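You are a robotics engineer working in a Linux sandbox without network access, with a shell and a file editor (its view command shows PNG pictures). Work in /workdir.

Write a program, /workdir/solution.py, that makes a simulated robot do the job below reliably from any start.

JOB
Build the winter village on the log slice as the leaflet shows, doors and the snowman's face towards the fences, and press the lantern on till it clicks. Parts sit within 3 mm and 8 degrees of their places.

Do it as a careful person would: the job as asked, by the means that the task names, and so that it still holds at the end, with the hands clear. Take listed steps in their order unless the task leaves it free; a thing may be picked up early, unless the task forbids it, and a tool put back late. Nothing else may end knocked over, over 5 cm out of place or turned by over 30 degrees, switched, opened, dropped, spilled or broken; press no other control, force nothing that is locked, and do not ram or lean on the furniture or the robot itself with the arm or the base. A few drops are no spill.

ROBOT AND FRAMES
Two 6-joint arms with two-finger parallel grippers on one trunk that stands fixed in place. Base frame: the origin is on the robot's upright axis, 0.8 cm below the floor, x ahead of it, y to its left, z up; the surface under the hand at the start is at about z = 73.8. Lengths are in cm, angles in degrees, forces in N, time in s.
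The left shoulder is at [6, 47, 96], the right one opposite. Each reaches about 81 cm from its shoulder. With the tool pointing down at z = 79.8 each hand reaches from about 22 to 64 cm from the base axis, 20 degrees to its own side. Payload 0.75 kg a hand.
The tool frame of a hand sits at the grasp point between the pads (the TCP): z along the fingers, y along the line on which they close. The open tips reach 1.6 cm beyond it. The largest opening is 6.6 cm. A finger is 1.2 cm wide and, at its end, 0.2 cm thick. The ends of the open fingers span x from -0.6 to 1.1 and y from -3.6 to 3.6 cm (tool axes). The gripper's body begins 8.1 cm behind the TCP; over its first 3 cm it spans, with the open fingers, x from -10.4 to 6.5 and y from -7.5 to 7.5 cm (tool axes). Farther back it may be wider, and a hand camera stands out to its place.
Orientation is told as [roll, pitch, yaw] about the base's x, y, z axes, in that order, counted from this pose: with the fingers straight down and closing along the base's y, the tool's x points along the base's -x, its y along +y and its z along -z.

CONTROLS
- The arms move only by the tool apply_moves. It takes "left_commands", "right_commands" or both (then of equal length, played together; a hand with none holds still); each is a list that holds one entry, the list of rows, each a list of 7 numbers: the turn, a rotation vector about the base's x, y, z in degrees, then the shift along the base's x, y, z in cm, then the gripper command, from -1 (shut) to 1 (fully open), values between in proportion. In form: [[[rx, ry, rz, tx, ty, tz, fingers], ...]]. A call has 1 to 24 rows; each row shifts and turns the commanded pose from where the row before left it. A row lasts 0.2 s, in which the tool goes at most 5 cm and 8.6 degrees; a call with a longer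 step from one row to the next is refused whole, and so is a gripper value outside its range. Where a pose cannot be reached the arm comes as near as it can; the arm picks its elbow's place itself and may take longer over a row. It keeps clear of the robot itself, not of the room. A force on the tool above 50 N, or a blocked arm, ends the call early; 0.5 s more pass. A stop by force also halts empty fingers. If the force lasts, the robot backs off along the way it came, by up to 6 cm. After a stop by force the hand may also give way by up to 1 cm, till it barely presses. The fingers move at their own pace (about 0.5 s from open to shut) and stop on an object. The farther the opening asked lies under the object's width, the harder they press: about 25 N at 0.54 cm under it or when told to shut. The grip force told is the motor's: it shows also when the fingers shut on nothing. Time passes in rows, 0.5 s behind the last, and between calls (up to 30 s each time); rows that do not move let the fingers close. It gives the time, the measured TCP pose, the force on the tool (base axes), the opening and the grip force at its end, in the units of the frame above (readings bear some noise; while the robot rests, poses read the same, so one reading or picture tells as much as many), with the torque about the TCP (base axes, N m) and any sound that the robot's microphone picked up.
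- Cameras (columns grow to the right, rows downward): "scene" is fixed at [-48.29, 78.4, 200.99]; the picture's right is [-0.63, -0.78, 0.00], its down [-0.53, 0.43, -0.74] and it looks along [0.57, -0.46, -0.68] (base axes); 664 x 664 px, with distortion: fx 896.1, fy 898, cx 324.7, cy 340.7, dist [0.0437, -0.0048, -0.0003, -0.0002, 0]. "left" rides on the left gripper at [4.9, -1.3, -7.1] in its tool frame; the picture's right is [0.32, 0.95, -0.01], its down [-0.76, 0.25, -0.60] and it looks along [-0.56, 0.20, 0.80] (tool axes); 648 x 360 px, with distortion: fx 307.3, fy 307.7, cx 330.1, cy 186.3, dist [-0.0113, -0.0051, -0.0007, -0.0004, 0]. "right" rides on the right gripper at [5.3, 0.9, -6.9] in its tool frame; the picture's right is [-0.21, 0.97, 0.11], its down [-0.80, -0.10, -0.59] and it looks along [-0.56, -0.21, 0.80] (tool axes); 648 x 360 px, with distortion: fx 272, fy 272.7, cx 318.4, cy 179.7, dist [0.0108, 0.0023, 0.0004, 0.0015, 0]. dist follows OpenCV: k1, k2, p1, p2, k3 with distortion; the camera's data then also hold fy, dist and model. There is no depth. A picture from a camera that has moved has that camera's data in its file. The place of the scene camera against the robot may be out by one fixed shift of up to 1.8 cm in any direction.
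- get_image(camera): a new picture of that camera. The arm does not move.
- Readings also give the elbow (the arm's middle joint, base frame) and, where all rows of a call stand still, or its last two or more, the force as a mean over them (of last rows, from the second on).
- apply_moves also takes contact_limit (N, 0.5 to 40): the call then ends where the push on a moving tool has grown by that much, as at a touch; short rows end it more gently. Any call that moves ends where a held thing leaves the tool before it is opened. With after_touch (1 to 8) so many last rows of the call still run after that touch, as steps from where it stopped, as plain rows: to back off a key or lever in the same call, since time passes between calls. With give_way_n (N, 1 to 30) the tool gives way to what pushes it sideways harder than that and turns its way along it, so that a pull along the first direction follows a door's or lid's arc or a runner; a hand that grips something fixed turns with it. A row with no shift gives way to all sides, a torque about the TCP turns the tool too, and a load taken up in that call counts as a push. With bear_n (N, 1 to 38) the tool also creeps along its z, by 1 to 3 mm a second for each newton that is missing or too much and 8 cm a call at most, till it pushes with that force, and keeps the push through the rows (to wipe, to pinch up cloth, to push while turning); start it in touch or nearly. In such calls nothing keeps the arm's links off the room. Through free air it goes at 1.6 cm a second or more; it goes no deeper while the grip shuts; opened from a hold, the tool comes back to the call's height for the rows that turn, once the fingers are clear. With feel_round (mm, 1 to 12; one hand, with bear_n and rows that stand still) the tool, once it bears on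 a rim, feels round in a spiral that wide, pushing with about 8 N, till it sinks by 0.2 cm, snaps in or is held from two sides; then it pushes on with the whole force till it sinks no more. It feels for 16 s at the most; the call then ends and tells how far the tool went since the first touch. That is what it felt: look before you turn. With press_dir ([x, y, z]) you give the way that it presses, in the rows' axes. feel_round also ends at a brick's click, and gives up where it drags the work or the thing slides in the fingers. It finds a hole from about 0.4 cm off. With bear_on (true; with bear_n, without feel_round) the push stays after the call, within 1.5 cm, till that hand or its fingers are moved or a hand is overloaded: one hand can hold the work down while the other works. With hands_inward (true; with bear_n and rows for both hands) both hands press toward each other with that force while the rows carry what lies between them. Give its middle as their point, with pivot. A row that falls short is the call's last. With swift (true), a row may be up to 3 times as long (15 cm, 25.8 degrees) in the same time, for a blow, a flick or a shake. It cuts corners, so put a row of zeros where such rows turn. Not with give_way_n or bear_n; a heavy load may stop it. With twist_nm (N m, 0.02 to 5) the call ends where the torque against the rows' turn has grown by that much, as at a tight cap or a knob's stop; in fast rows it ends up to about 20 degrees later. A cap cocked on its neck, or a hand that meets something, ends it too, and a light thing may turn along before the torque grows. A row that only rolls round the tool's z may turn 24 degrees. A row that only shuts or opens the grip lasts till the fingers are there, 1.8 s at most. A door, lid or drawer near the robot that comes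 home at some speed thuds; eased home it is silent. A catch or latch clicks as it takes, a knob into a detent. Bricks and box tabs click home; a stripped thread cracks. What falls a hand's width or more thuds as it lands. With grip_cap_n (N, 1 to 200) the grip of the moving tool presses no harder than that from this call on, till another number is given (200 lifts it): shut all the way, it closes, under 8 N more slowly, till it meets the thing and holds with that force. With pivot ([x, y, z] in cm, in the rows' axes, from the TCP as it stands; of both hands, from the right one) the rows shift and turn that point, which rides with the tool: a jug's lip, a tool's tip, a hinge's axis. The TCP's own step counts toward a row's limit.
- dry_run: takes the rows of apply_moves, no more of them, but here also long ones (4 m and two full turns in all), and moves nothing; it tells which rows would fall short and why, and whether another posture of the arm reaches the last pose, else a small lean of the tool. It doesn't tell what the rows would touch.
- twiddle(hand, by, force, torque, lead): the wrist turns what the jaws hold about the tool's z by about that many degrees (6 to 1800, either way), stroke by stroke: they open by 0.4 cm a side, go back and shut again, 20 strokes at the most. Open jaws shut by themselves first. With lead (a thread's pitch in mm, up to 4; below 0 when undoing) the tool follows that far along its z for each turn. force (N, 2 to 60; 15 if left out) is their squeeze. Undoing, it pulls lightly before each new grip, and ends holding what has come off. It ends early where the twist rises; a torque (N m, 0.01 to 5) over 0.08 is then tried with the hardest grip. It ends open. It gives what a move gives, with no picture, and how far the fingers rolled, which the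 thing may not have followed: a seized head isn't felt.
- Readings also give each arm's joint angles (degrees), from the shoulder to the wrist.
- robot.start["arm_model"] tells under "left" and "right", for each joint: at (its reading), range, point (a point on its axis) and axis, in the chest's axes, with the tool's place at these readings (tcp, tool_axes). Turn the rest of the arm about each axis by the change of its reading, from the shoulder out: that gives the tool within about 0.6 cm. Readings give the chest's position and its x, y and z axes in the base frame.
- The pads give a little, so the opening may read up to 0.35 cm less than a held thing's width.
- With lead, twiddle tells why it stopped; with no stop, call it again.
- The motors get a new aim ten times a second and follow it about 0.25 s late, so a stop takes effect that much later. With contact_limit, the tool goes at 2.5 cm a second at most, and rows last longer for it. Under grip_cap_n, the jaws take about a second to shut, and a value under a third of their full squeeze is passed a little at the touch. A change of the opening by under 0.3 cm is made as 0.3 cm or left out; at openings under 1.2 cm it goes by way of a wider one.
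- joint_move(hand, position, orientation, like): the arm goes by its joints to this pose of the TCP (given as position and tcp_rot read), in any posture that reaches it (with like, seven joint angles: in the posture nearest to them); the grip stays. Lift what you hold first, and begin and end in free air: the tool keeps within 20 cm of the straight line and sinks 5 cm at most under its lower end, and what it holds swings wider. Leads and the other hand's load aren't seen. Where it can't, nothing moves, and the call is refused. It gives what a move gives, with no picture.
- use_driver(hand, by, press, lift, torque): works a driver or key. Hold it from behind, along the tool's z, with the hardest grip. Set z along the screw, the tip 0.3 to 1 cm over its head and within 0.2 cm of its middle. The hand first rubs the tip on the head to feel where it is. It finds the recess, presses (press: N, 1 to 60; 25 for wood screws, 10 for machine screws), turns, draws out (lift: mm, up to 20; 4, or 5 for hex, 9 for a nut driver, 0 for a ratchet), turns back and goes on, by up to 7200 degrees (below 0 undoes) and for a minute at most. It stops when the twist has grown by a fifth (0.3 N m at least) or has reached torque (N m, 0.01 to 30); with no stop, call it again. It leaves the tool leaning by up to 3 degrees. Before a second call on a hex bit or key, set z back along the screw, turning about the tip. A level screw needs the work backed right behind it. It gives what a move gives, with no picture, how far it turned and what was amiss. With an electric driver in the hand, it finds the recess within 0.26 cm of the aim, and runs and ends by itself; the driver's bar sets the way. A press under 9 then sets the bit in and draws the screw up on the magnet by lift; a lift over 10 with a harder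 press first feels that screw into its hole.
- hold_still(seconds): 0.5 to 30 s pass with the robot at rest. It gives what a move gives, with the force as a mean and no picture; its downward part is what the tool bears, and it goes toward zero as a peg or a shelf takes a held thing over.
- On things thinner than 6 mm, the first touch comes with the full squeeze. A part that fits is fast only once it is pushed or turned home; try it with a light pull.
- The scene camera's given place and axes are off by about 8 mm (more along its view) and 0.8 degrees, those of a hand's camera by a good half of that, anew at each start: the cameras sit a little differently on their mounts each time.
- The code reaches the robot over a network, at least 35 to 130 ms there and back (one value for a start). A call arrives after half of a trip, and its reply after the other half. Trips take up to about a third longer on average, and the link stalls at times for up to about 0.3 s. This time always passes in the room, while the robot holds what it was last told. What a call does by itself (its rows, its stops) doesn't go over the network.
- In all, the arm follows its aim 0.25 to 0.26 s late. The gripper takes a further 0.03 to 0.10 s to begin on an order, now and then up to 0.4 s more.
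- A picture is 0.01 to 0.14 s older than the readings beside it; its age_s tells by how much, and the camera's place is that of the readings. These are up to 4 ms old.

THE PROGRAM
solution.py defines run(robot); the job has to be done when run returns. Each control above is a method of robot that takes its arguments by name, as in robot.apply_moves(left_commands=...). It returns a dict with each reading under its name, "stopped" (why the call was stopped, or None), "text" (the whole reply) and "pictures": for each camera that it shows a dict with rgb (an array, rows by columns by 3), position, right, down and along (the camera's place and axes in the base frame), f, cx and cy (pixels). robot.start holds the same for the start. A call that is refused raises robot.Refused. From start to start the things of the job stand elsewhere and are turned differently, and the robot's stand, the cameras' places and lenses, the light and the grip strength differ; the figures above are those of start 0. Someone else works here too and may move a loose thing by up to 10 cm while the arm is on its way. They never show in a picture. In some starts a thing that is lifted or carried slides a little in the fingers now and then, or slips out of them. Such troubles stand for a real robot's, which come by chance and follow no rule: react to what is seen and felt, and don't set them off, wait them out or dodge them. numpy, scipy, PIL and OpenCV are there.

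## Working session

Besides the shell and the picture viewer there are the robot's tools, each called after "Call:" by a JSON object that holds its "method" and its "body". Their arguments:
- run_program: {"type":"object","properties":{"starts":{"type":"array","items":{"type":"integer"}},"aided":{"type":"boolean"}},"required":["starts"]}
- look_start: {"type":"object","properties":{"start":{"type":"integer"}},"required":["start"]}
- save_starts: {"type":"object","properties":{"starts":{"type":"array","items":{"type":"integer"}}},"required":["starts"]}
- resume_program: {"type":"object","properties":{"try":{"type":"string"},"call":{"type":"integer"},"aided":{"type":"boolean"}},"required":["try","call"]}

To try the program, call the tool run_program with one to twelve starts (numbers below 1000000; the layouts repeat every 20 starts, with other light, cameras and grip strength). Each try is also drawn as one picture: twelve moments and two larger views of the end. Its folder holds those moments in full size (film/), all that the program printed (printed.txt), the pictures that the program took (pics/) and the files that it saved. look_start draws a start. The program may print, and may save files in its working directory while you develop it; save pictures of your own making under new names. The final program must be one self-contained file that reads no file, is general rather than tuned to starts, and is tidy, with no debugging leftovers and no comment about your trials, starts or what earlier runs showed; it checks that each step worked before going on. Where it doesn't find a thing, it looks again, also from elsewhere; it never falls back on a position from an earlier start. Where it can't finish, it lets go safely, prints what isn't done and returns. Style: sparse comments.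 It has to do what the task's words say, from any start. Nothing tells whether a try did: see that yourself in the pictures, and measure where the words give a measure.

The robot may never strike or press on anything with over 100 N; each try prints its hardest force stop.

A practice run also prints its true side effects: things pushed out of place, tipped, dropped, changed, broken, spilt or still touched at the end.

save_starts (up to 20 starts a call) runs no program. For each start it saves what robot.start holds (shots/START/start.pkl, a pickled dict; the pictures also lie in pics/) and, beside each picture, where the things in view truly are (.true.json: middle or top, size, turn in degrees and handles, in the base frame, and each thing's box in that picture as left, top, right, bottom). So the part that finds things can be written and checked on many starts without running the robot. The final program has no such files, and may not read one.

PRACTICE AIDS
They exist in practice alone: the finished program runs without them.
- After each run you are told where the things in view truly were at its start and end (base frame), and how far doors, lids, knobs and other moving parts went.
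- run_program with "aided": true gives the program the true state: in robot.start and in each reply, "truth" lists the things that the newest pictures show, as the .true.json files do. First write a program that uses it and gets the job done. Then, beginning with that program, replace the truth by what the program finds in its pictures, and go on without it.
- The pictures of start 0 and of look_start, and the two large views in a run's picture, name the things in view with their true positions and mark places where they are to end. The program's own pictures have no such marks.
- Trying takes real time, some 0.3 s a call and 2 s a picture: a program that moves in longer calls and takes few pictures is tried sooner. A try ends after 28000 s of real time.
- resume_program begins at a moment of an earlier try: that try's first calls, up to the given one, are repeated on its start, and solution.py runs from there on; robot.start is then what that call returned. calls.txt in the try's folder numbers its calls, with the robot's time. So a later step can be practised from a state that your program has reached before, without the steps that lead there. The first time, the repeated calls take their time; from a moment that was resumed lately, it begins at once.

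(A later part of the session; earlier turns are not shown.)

View /workdir/tmp/x.jpg

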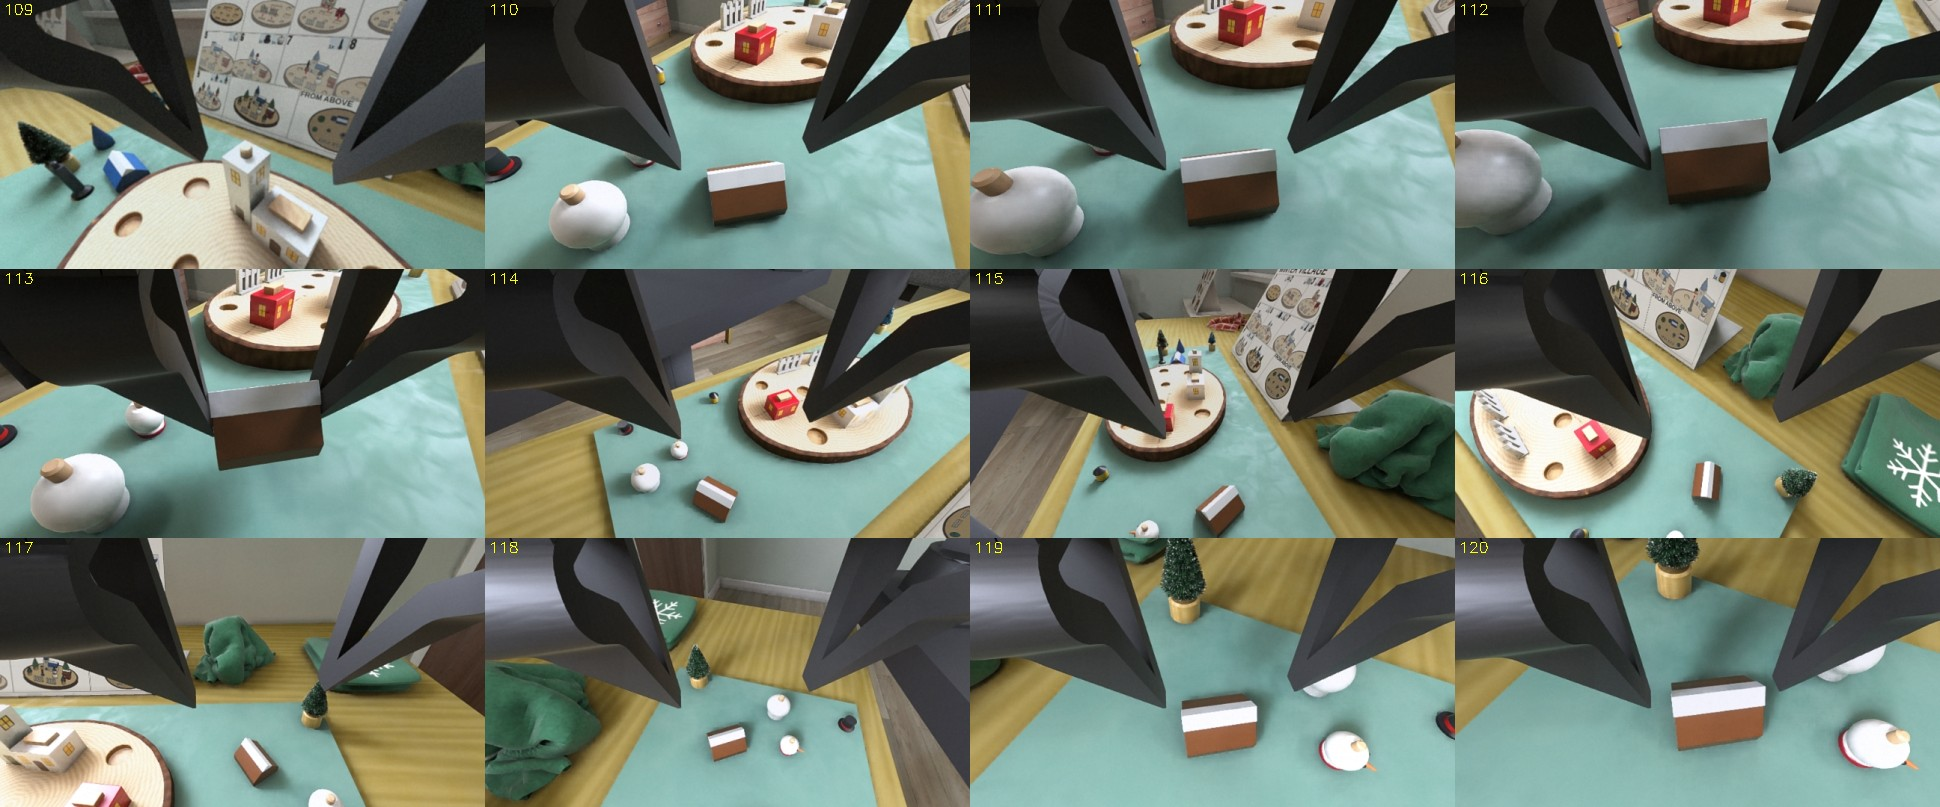

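View /workdir/tmp/s192.jpg

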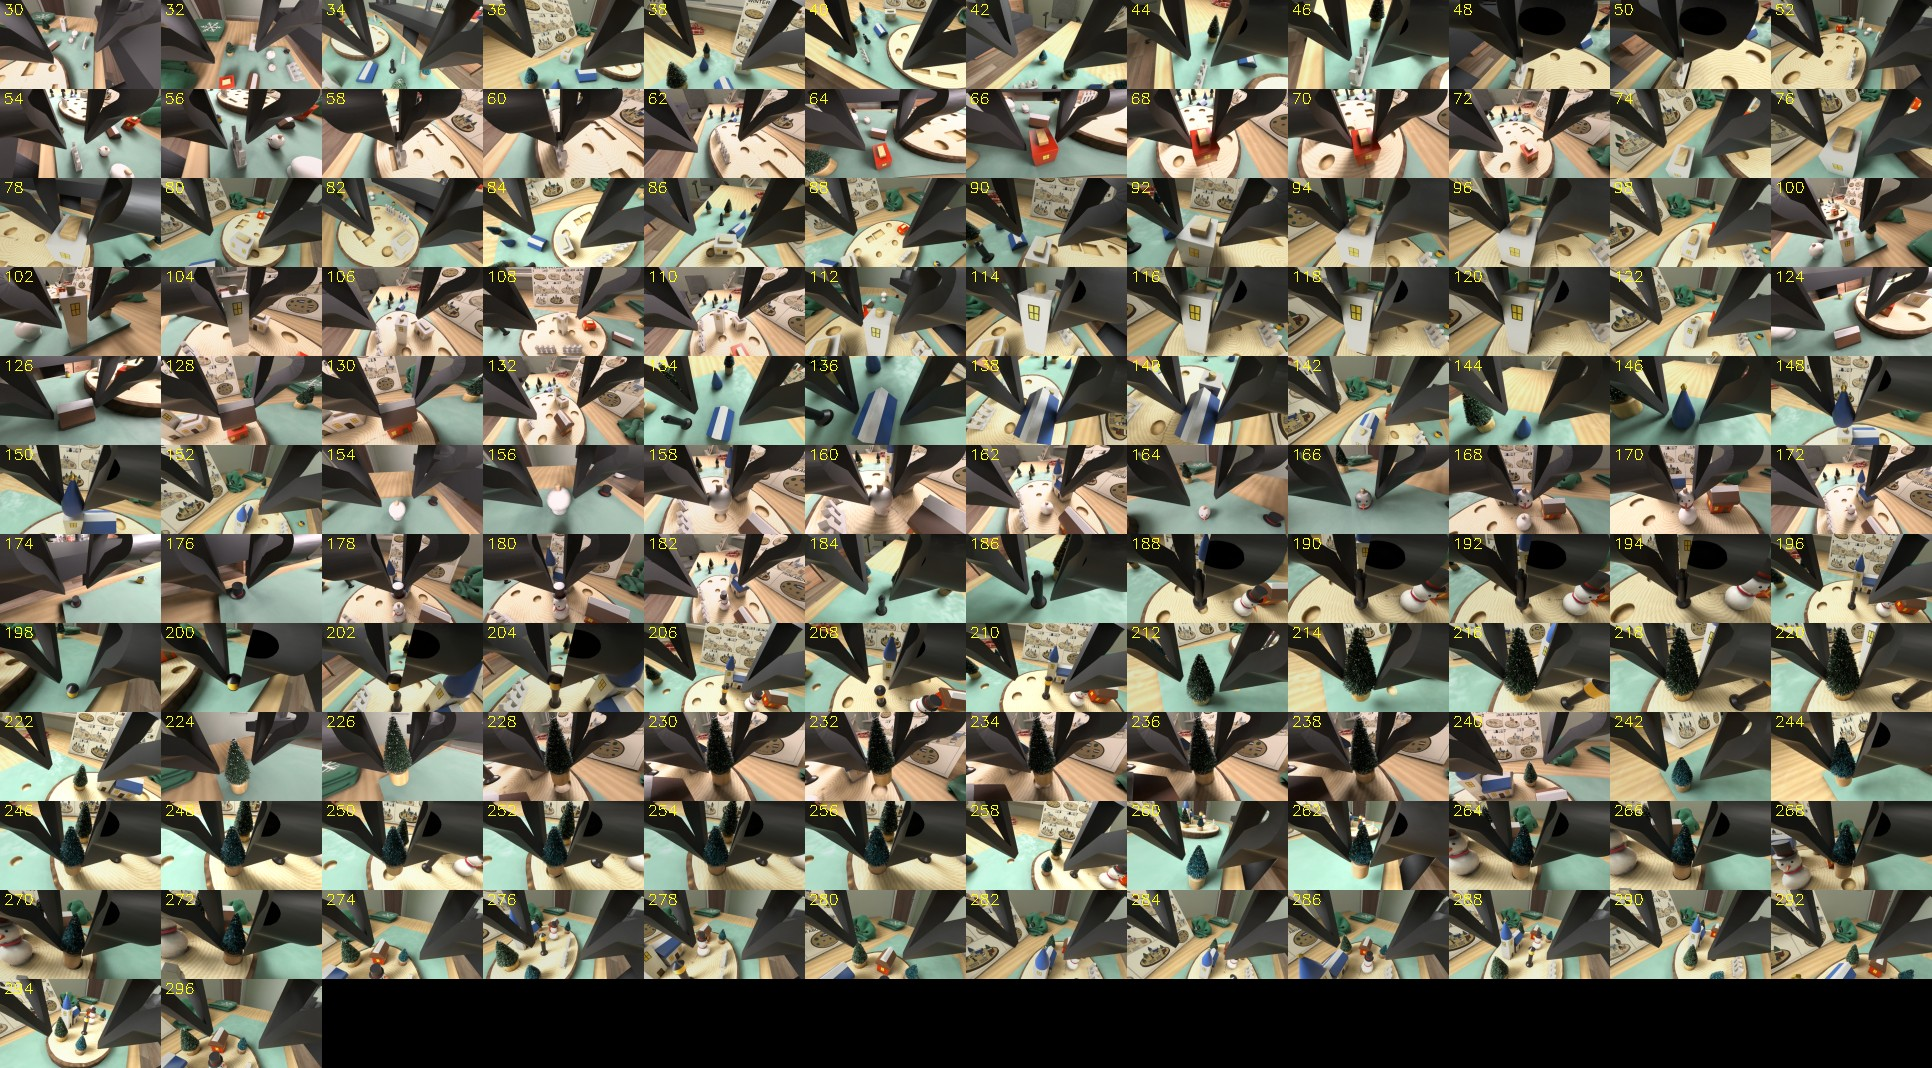

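View /workdir/tmp/s193.jpg

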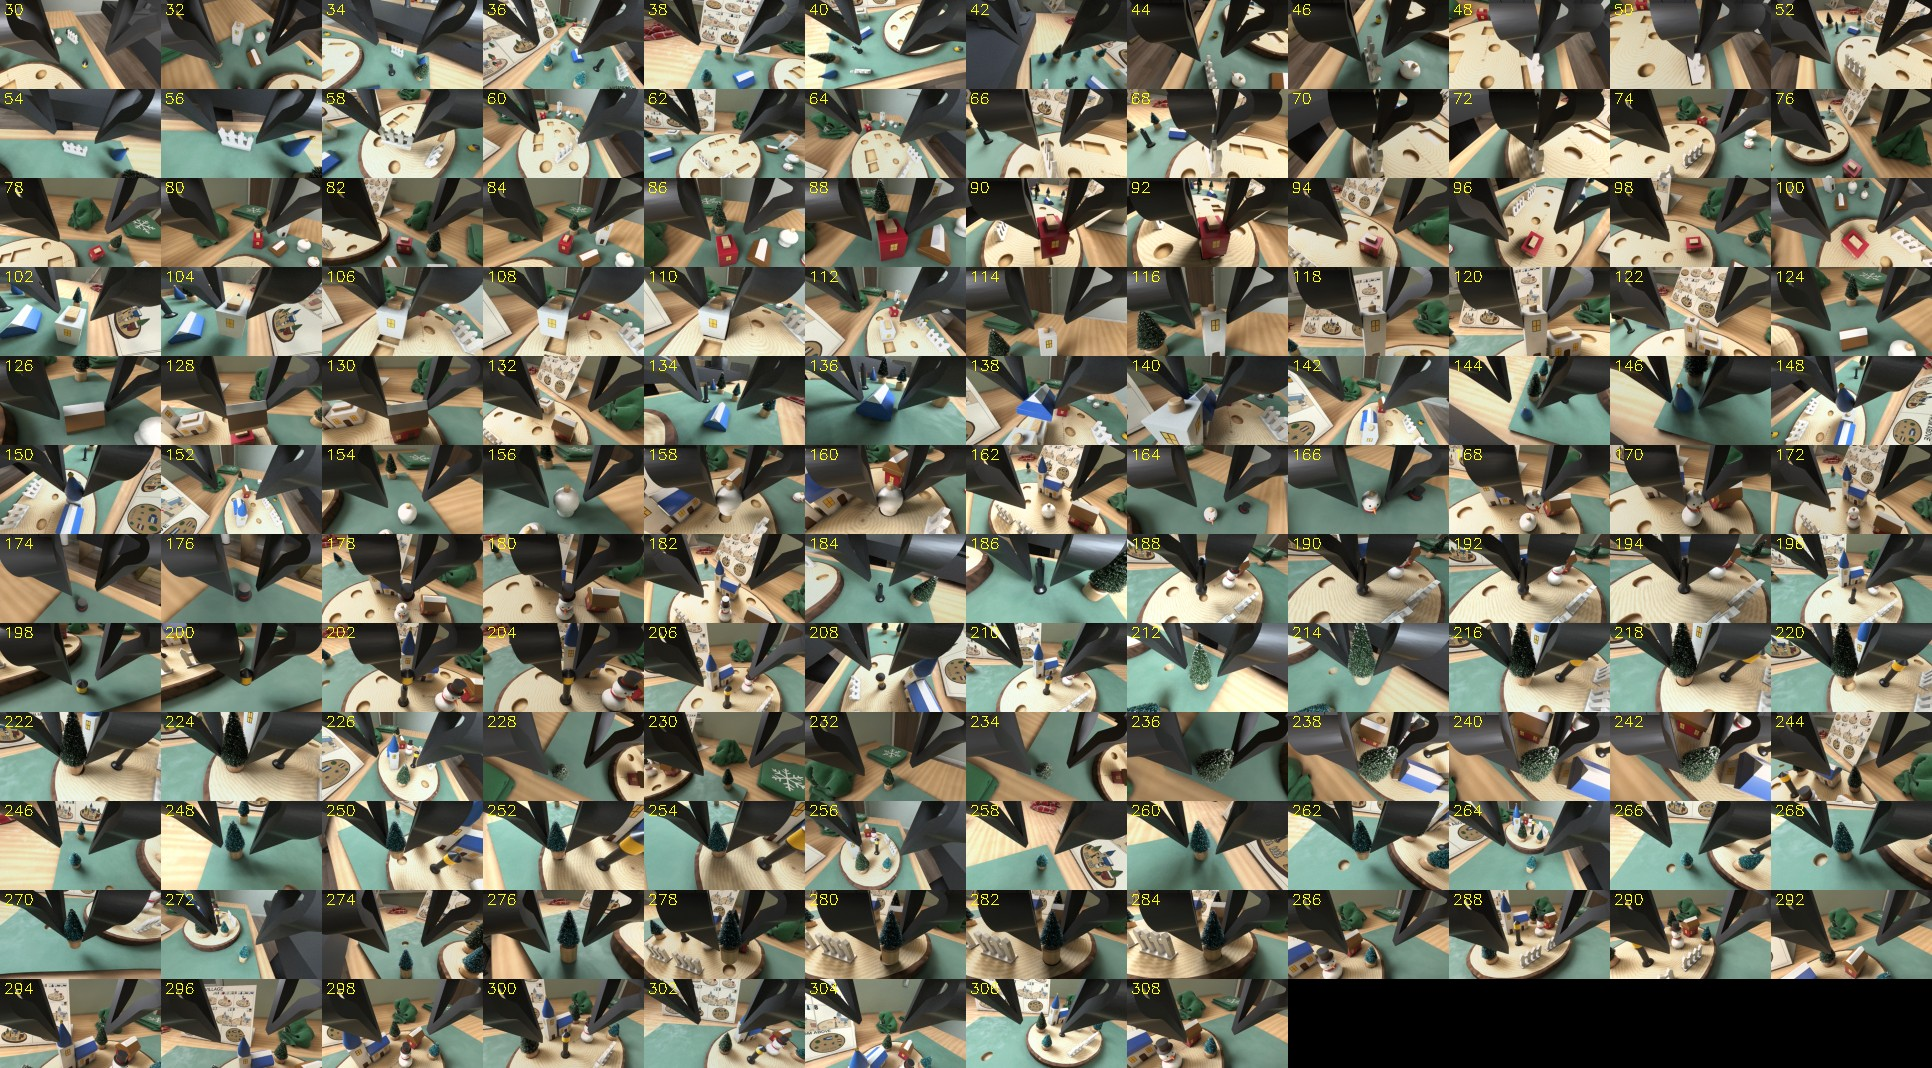

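View /workdir/tmp/s195.jpg

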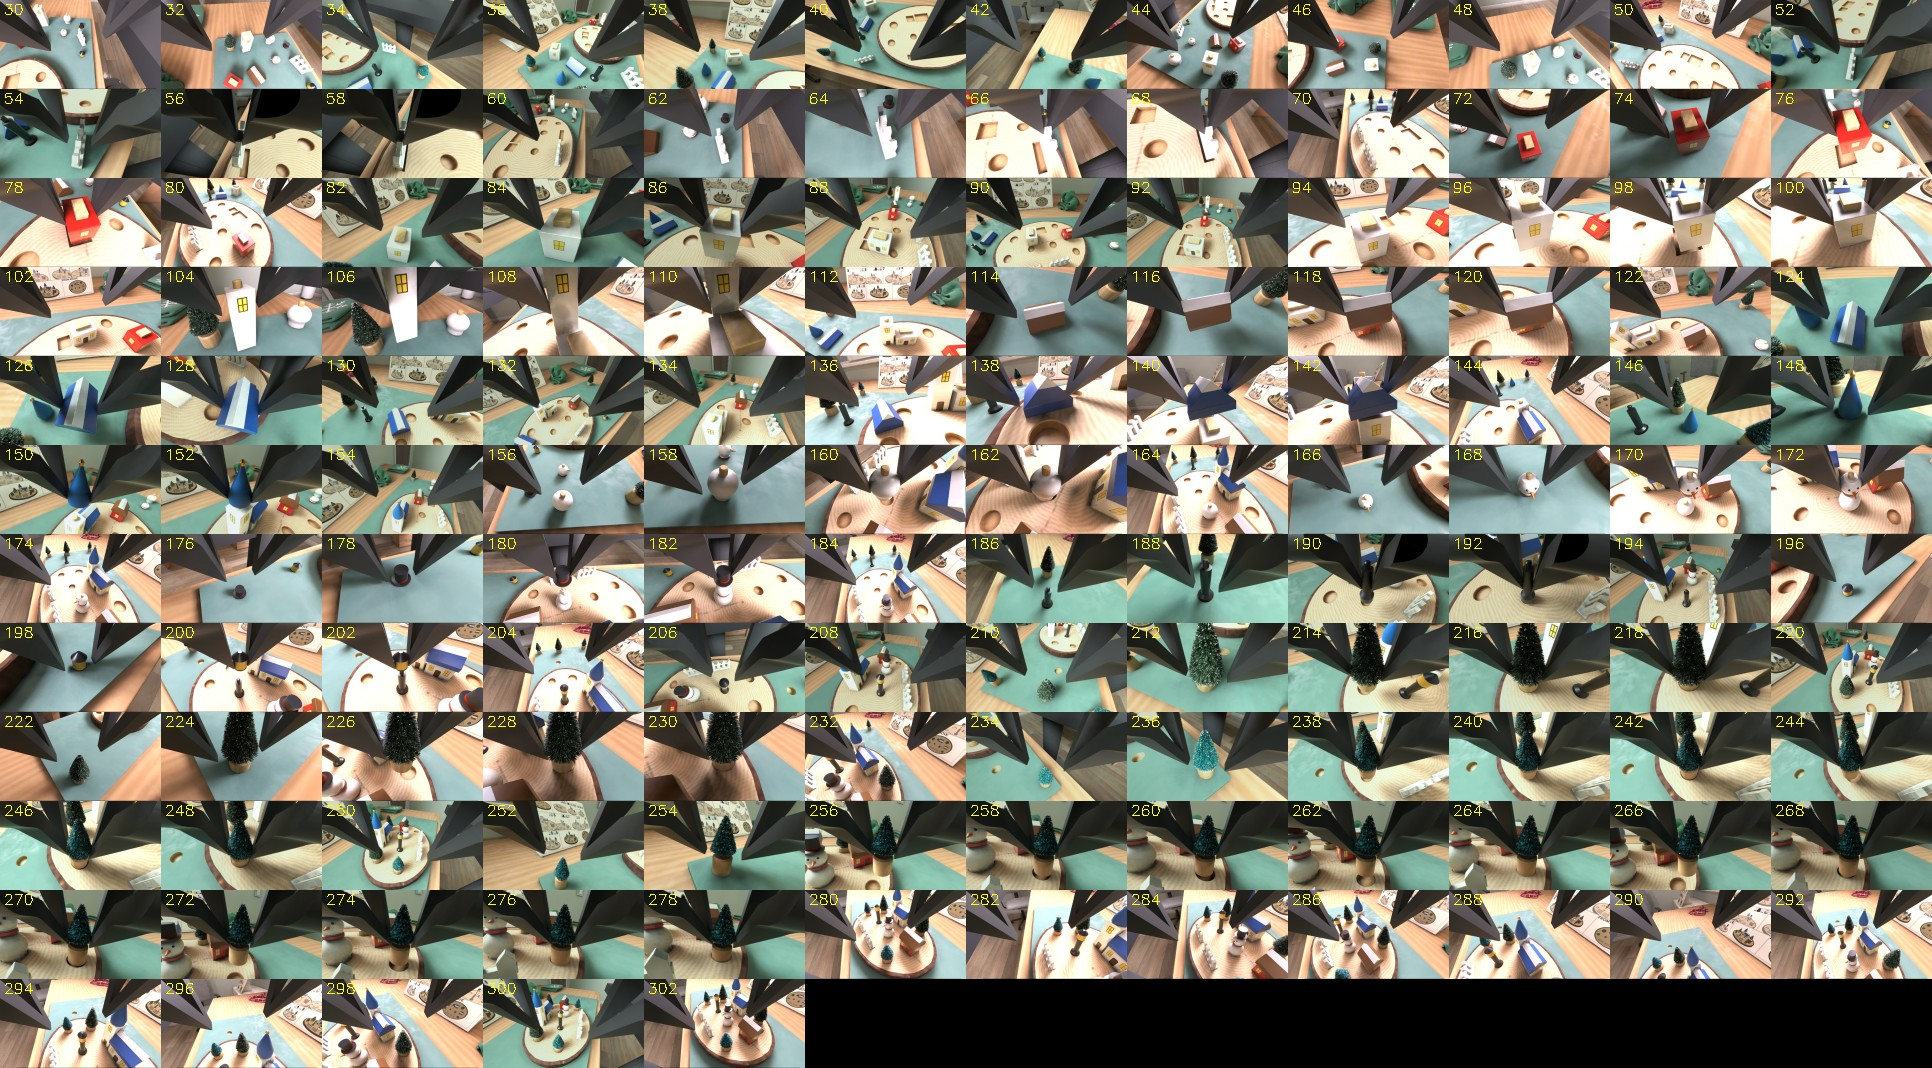

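```bash
cd /workdir && cmp solution.py runs/025_start186/solution.py && echo same; wc -l solution.py; grep -n -E "^(import|from) |open\(|print\(|imwrite|pickle" solution.py; echo; grep -n -i -E "click" solution.py; echo; grep -n -E "def (put_back|set_down|press|finish|build|fetch|pick|take)" solution.py; echo; sed -n '/^def run/,$p' solution.py
```

```text
same
2041 solution.py
7:import collections
8:import contextlib
9:import copy
10:import functools
11:import itertools
13:import cv2
14:import numpy as np
15:from scipy.spatial import ConvexHull
16:from scipy.spatial.transform import Rotation
2041:            print(f'Not finished: {reason}. Not in place: {missing or "nothing"}. Lantern clicked: {site.clicked}.')

730:        self.tables, self.clicked, self.hold_known = {}, False, False
741:        self.clicked |= any(sound in str(reply.get('heard')) for sound in ('click', 'snap'))
1051:    def clicked(self):
1052:        return any(arm.clicked for arm in self.arms)
1612:    now = hardship(site, site.slice) if bores and not site.clicked else 0
1860:            return short < 0.14 or self.site.clicked
1894:    """Presses on the lantern's cap with the fingertips, harder step by step, till it clicks."""
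1910:        if arm.clicked or arm.reply['stopped'] or length(miss[3:]) > 0.8:
1976:        latched = place.name == 'lantern' and site.clicked
1990:    """Presses the lantern till it clicks. From then on it is one piece with its post."""
1992:        if not site.clicked:
1994:        if site.clicked:
1998:        raise Unfinished('the lantern does not click')
2041:            print(f'Not finished: {reason}. Not in place: {missing or "nothing"}. Lantern clicked: {site.clicked}.')

222:def picket(x):
1701:def pick(site, part, move):
1745:def set_down(site, arm, pose):
1893:def press_home(site, lantern):
2005:def build(site):

def run(robot):
    site = Site(robot)
    for stage in (build, stand_clear):
        try:
            stage(site)
        except (Unfinished, robot.Refused) as reason:
            missing = ', '.join(place.name for place in site.places if not place.part)
            print(f'Not finished: {reason}. Not in place: {missing or "nothing"}. Lantern clicked: {site.clicked}.')
```

```bash
cd /workdir && sed -n 1701,1770p solution.py; sed -n 1985,2033p solution.py
```

```text
def pick(site, part, move):
    """Takes a part up. False if it is not there or the fingers miss it."""
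    arm, kind, grasp = move.arm, part.kind, move.grasp
    opening = arm.opening = min(kind.spans[move.grip] + 1.6, WIDEST)
    tool = part.pose @ grasp
    above = max(part.top + 3 - tool[2, 3], 5)
    # a leaning hand sees the part only from farther back
    outlook = shift(above * (UP + max(-tool[2, 0], 0) * tool[:3, 0] * [1, 1, 0])) @ tool
    site.travel(arm, raised(outlook, max(1 - site.relief().gap(carried(outlook, hand_points(opening)), 1), 0)))
    for heights, spans in (((above, 2), (0.4, 1.5)), ((1.05, 0.05), (0.4,)), ((), ())):
        if not track(site, part, colour_code(site, [arm.look()]), firmness(.3, 3, .15, .04), spans) and heights:
            withdraw(arm, part, opening)
            return False
        if heights:
            arm.go(*(raised(part.pose @ grasp, height) for height in heights))
    if length(change(arm.tool, part.pose @ grasp)[3:]) > 0.2:
        arm.go(part.pose @ grasp)
    hold = inverse(arm.tool) @ part.pose
    if length((hold @ grasp)[:3, 3]) < 0.7:
        arm.set_fingers(0, 4)
    if abs(arm.width + 0.1 - kind.widths[move.grip]) > 0.4:
        part.dislike = part.dislike + move.alike
        withdraw(arm, part, opening)
        return False
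    # the pads centre the part and square it up
    off = change(np.eye(4), shift(-TIP) @ hold @ grasp @ shift(TIP)) * [0, 1, kind.round, 1, 0, 1]
    arm.load, arm.hold = part, shift(TIP) @ motion(off) @ shift(-TIP) @ inverse(grasp)
    arm.first_hold = arm.hold
    if arm.go(raised(arm.tool, 1.2), pace=0.6, trust=1):
        arm.go(raised(arm.tool, 2.5))
    if arm.still_holds():
        fit_hold(site, arm, fresh=True)
    return arm.still_holds()


def touch_down(arm):
    """Lowers the hand till what it holds is borne."""
    for _ in range(4):
        height = arm.tool[2, 3]
        arm.go(raised(arm.tool, -0.3), pace=0.3, trust=0)
        if height - arm.tool[2, 3] < 0.15:
            return


def set_down(site, arm, pose):
    """Rests the held part at a pose."""
    site.travel(arm, raised(pose, 3) @ inverse(arm.hold))
    for height in (0.7, 0.1):
        if not arm.still_holds():
            return
        fit_hold(site, arm)
        arm.go(raised(pose, height) @ inverse(arm.hold), pace=0.4)
    touch_down(arm)


class Entry:
    """One try at putting the held part home: a corner first, sideways to the walls, then down.

    Each further try comes from another side and sweeps a longer way.
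    """

    def __init__(self, site, place, move, attempt):
        self.site, self.place, self.move, self.arm, self.attempt = site, place, move, move.arm, attempt
        self.depth, self.sees_slice = KINDS[place.name].depth, False
        self.way, self.tilt = move.entries[attempt % len(move.entries)]
        if self.tilt.any():
            self.start = -(0.19 + 0.04 * attempt) * self.way
        else:
            self.start = 0.06 * (attempt // 2) * turn(2, 2.4 * attempt)[:3, 0]

                make_sure(site, place.base)
    raise Unfinished(f'the {place.name} does not go into its place')


def fix_lantern(site, place):
    """Presses the lantern till it clicks. From then on it is one piece with its post."""
    for _ in range(3):
        if not site.clicked:
            press_home(site, place.part)
        if site.clicked:
            break
        make_sure(site, place)
    else:
        raise Unfinished('the lantern does not click')
    site.parts.remove(place.part)
    site.places.remove(place)
    place.base.name = place.base.part.name = 'lamp'
    make_sure(site, place.base)


def build(site):
    find_work(site)
    calibrate(site)
    survey(site)
    for _ in range(3):
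        if not draw_near(site) or length((site.slice - site.home)[:2, 3]) > 2.5:
            break
    for place in list(site.places):
        assemble(site, place)
        if place.name == 'lantern':
            fix_lantern(site, place)
    for place in site.places:
        if all(other.base is not place for other in site.places):
            make_sure(site, place)


def stand_clear(site):
    """Rests what a hand still holds on whatever is under it, and takes the hand away."""
    arm = site.busy
    if arm and arm.load:
        part = arm.load
        if arm.still_holds():
            arm.go(raised(arm.tool, 0.3 - max(site.relief(part).gap(carried(part.pose, part.shape.skin), 0), 0)), trust=0)
            touch_down(arm)
        withdraw(arm, part, arm.width + 1.5)
    if arm:
        site.park(arm)
```

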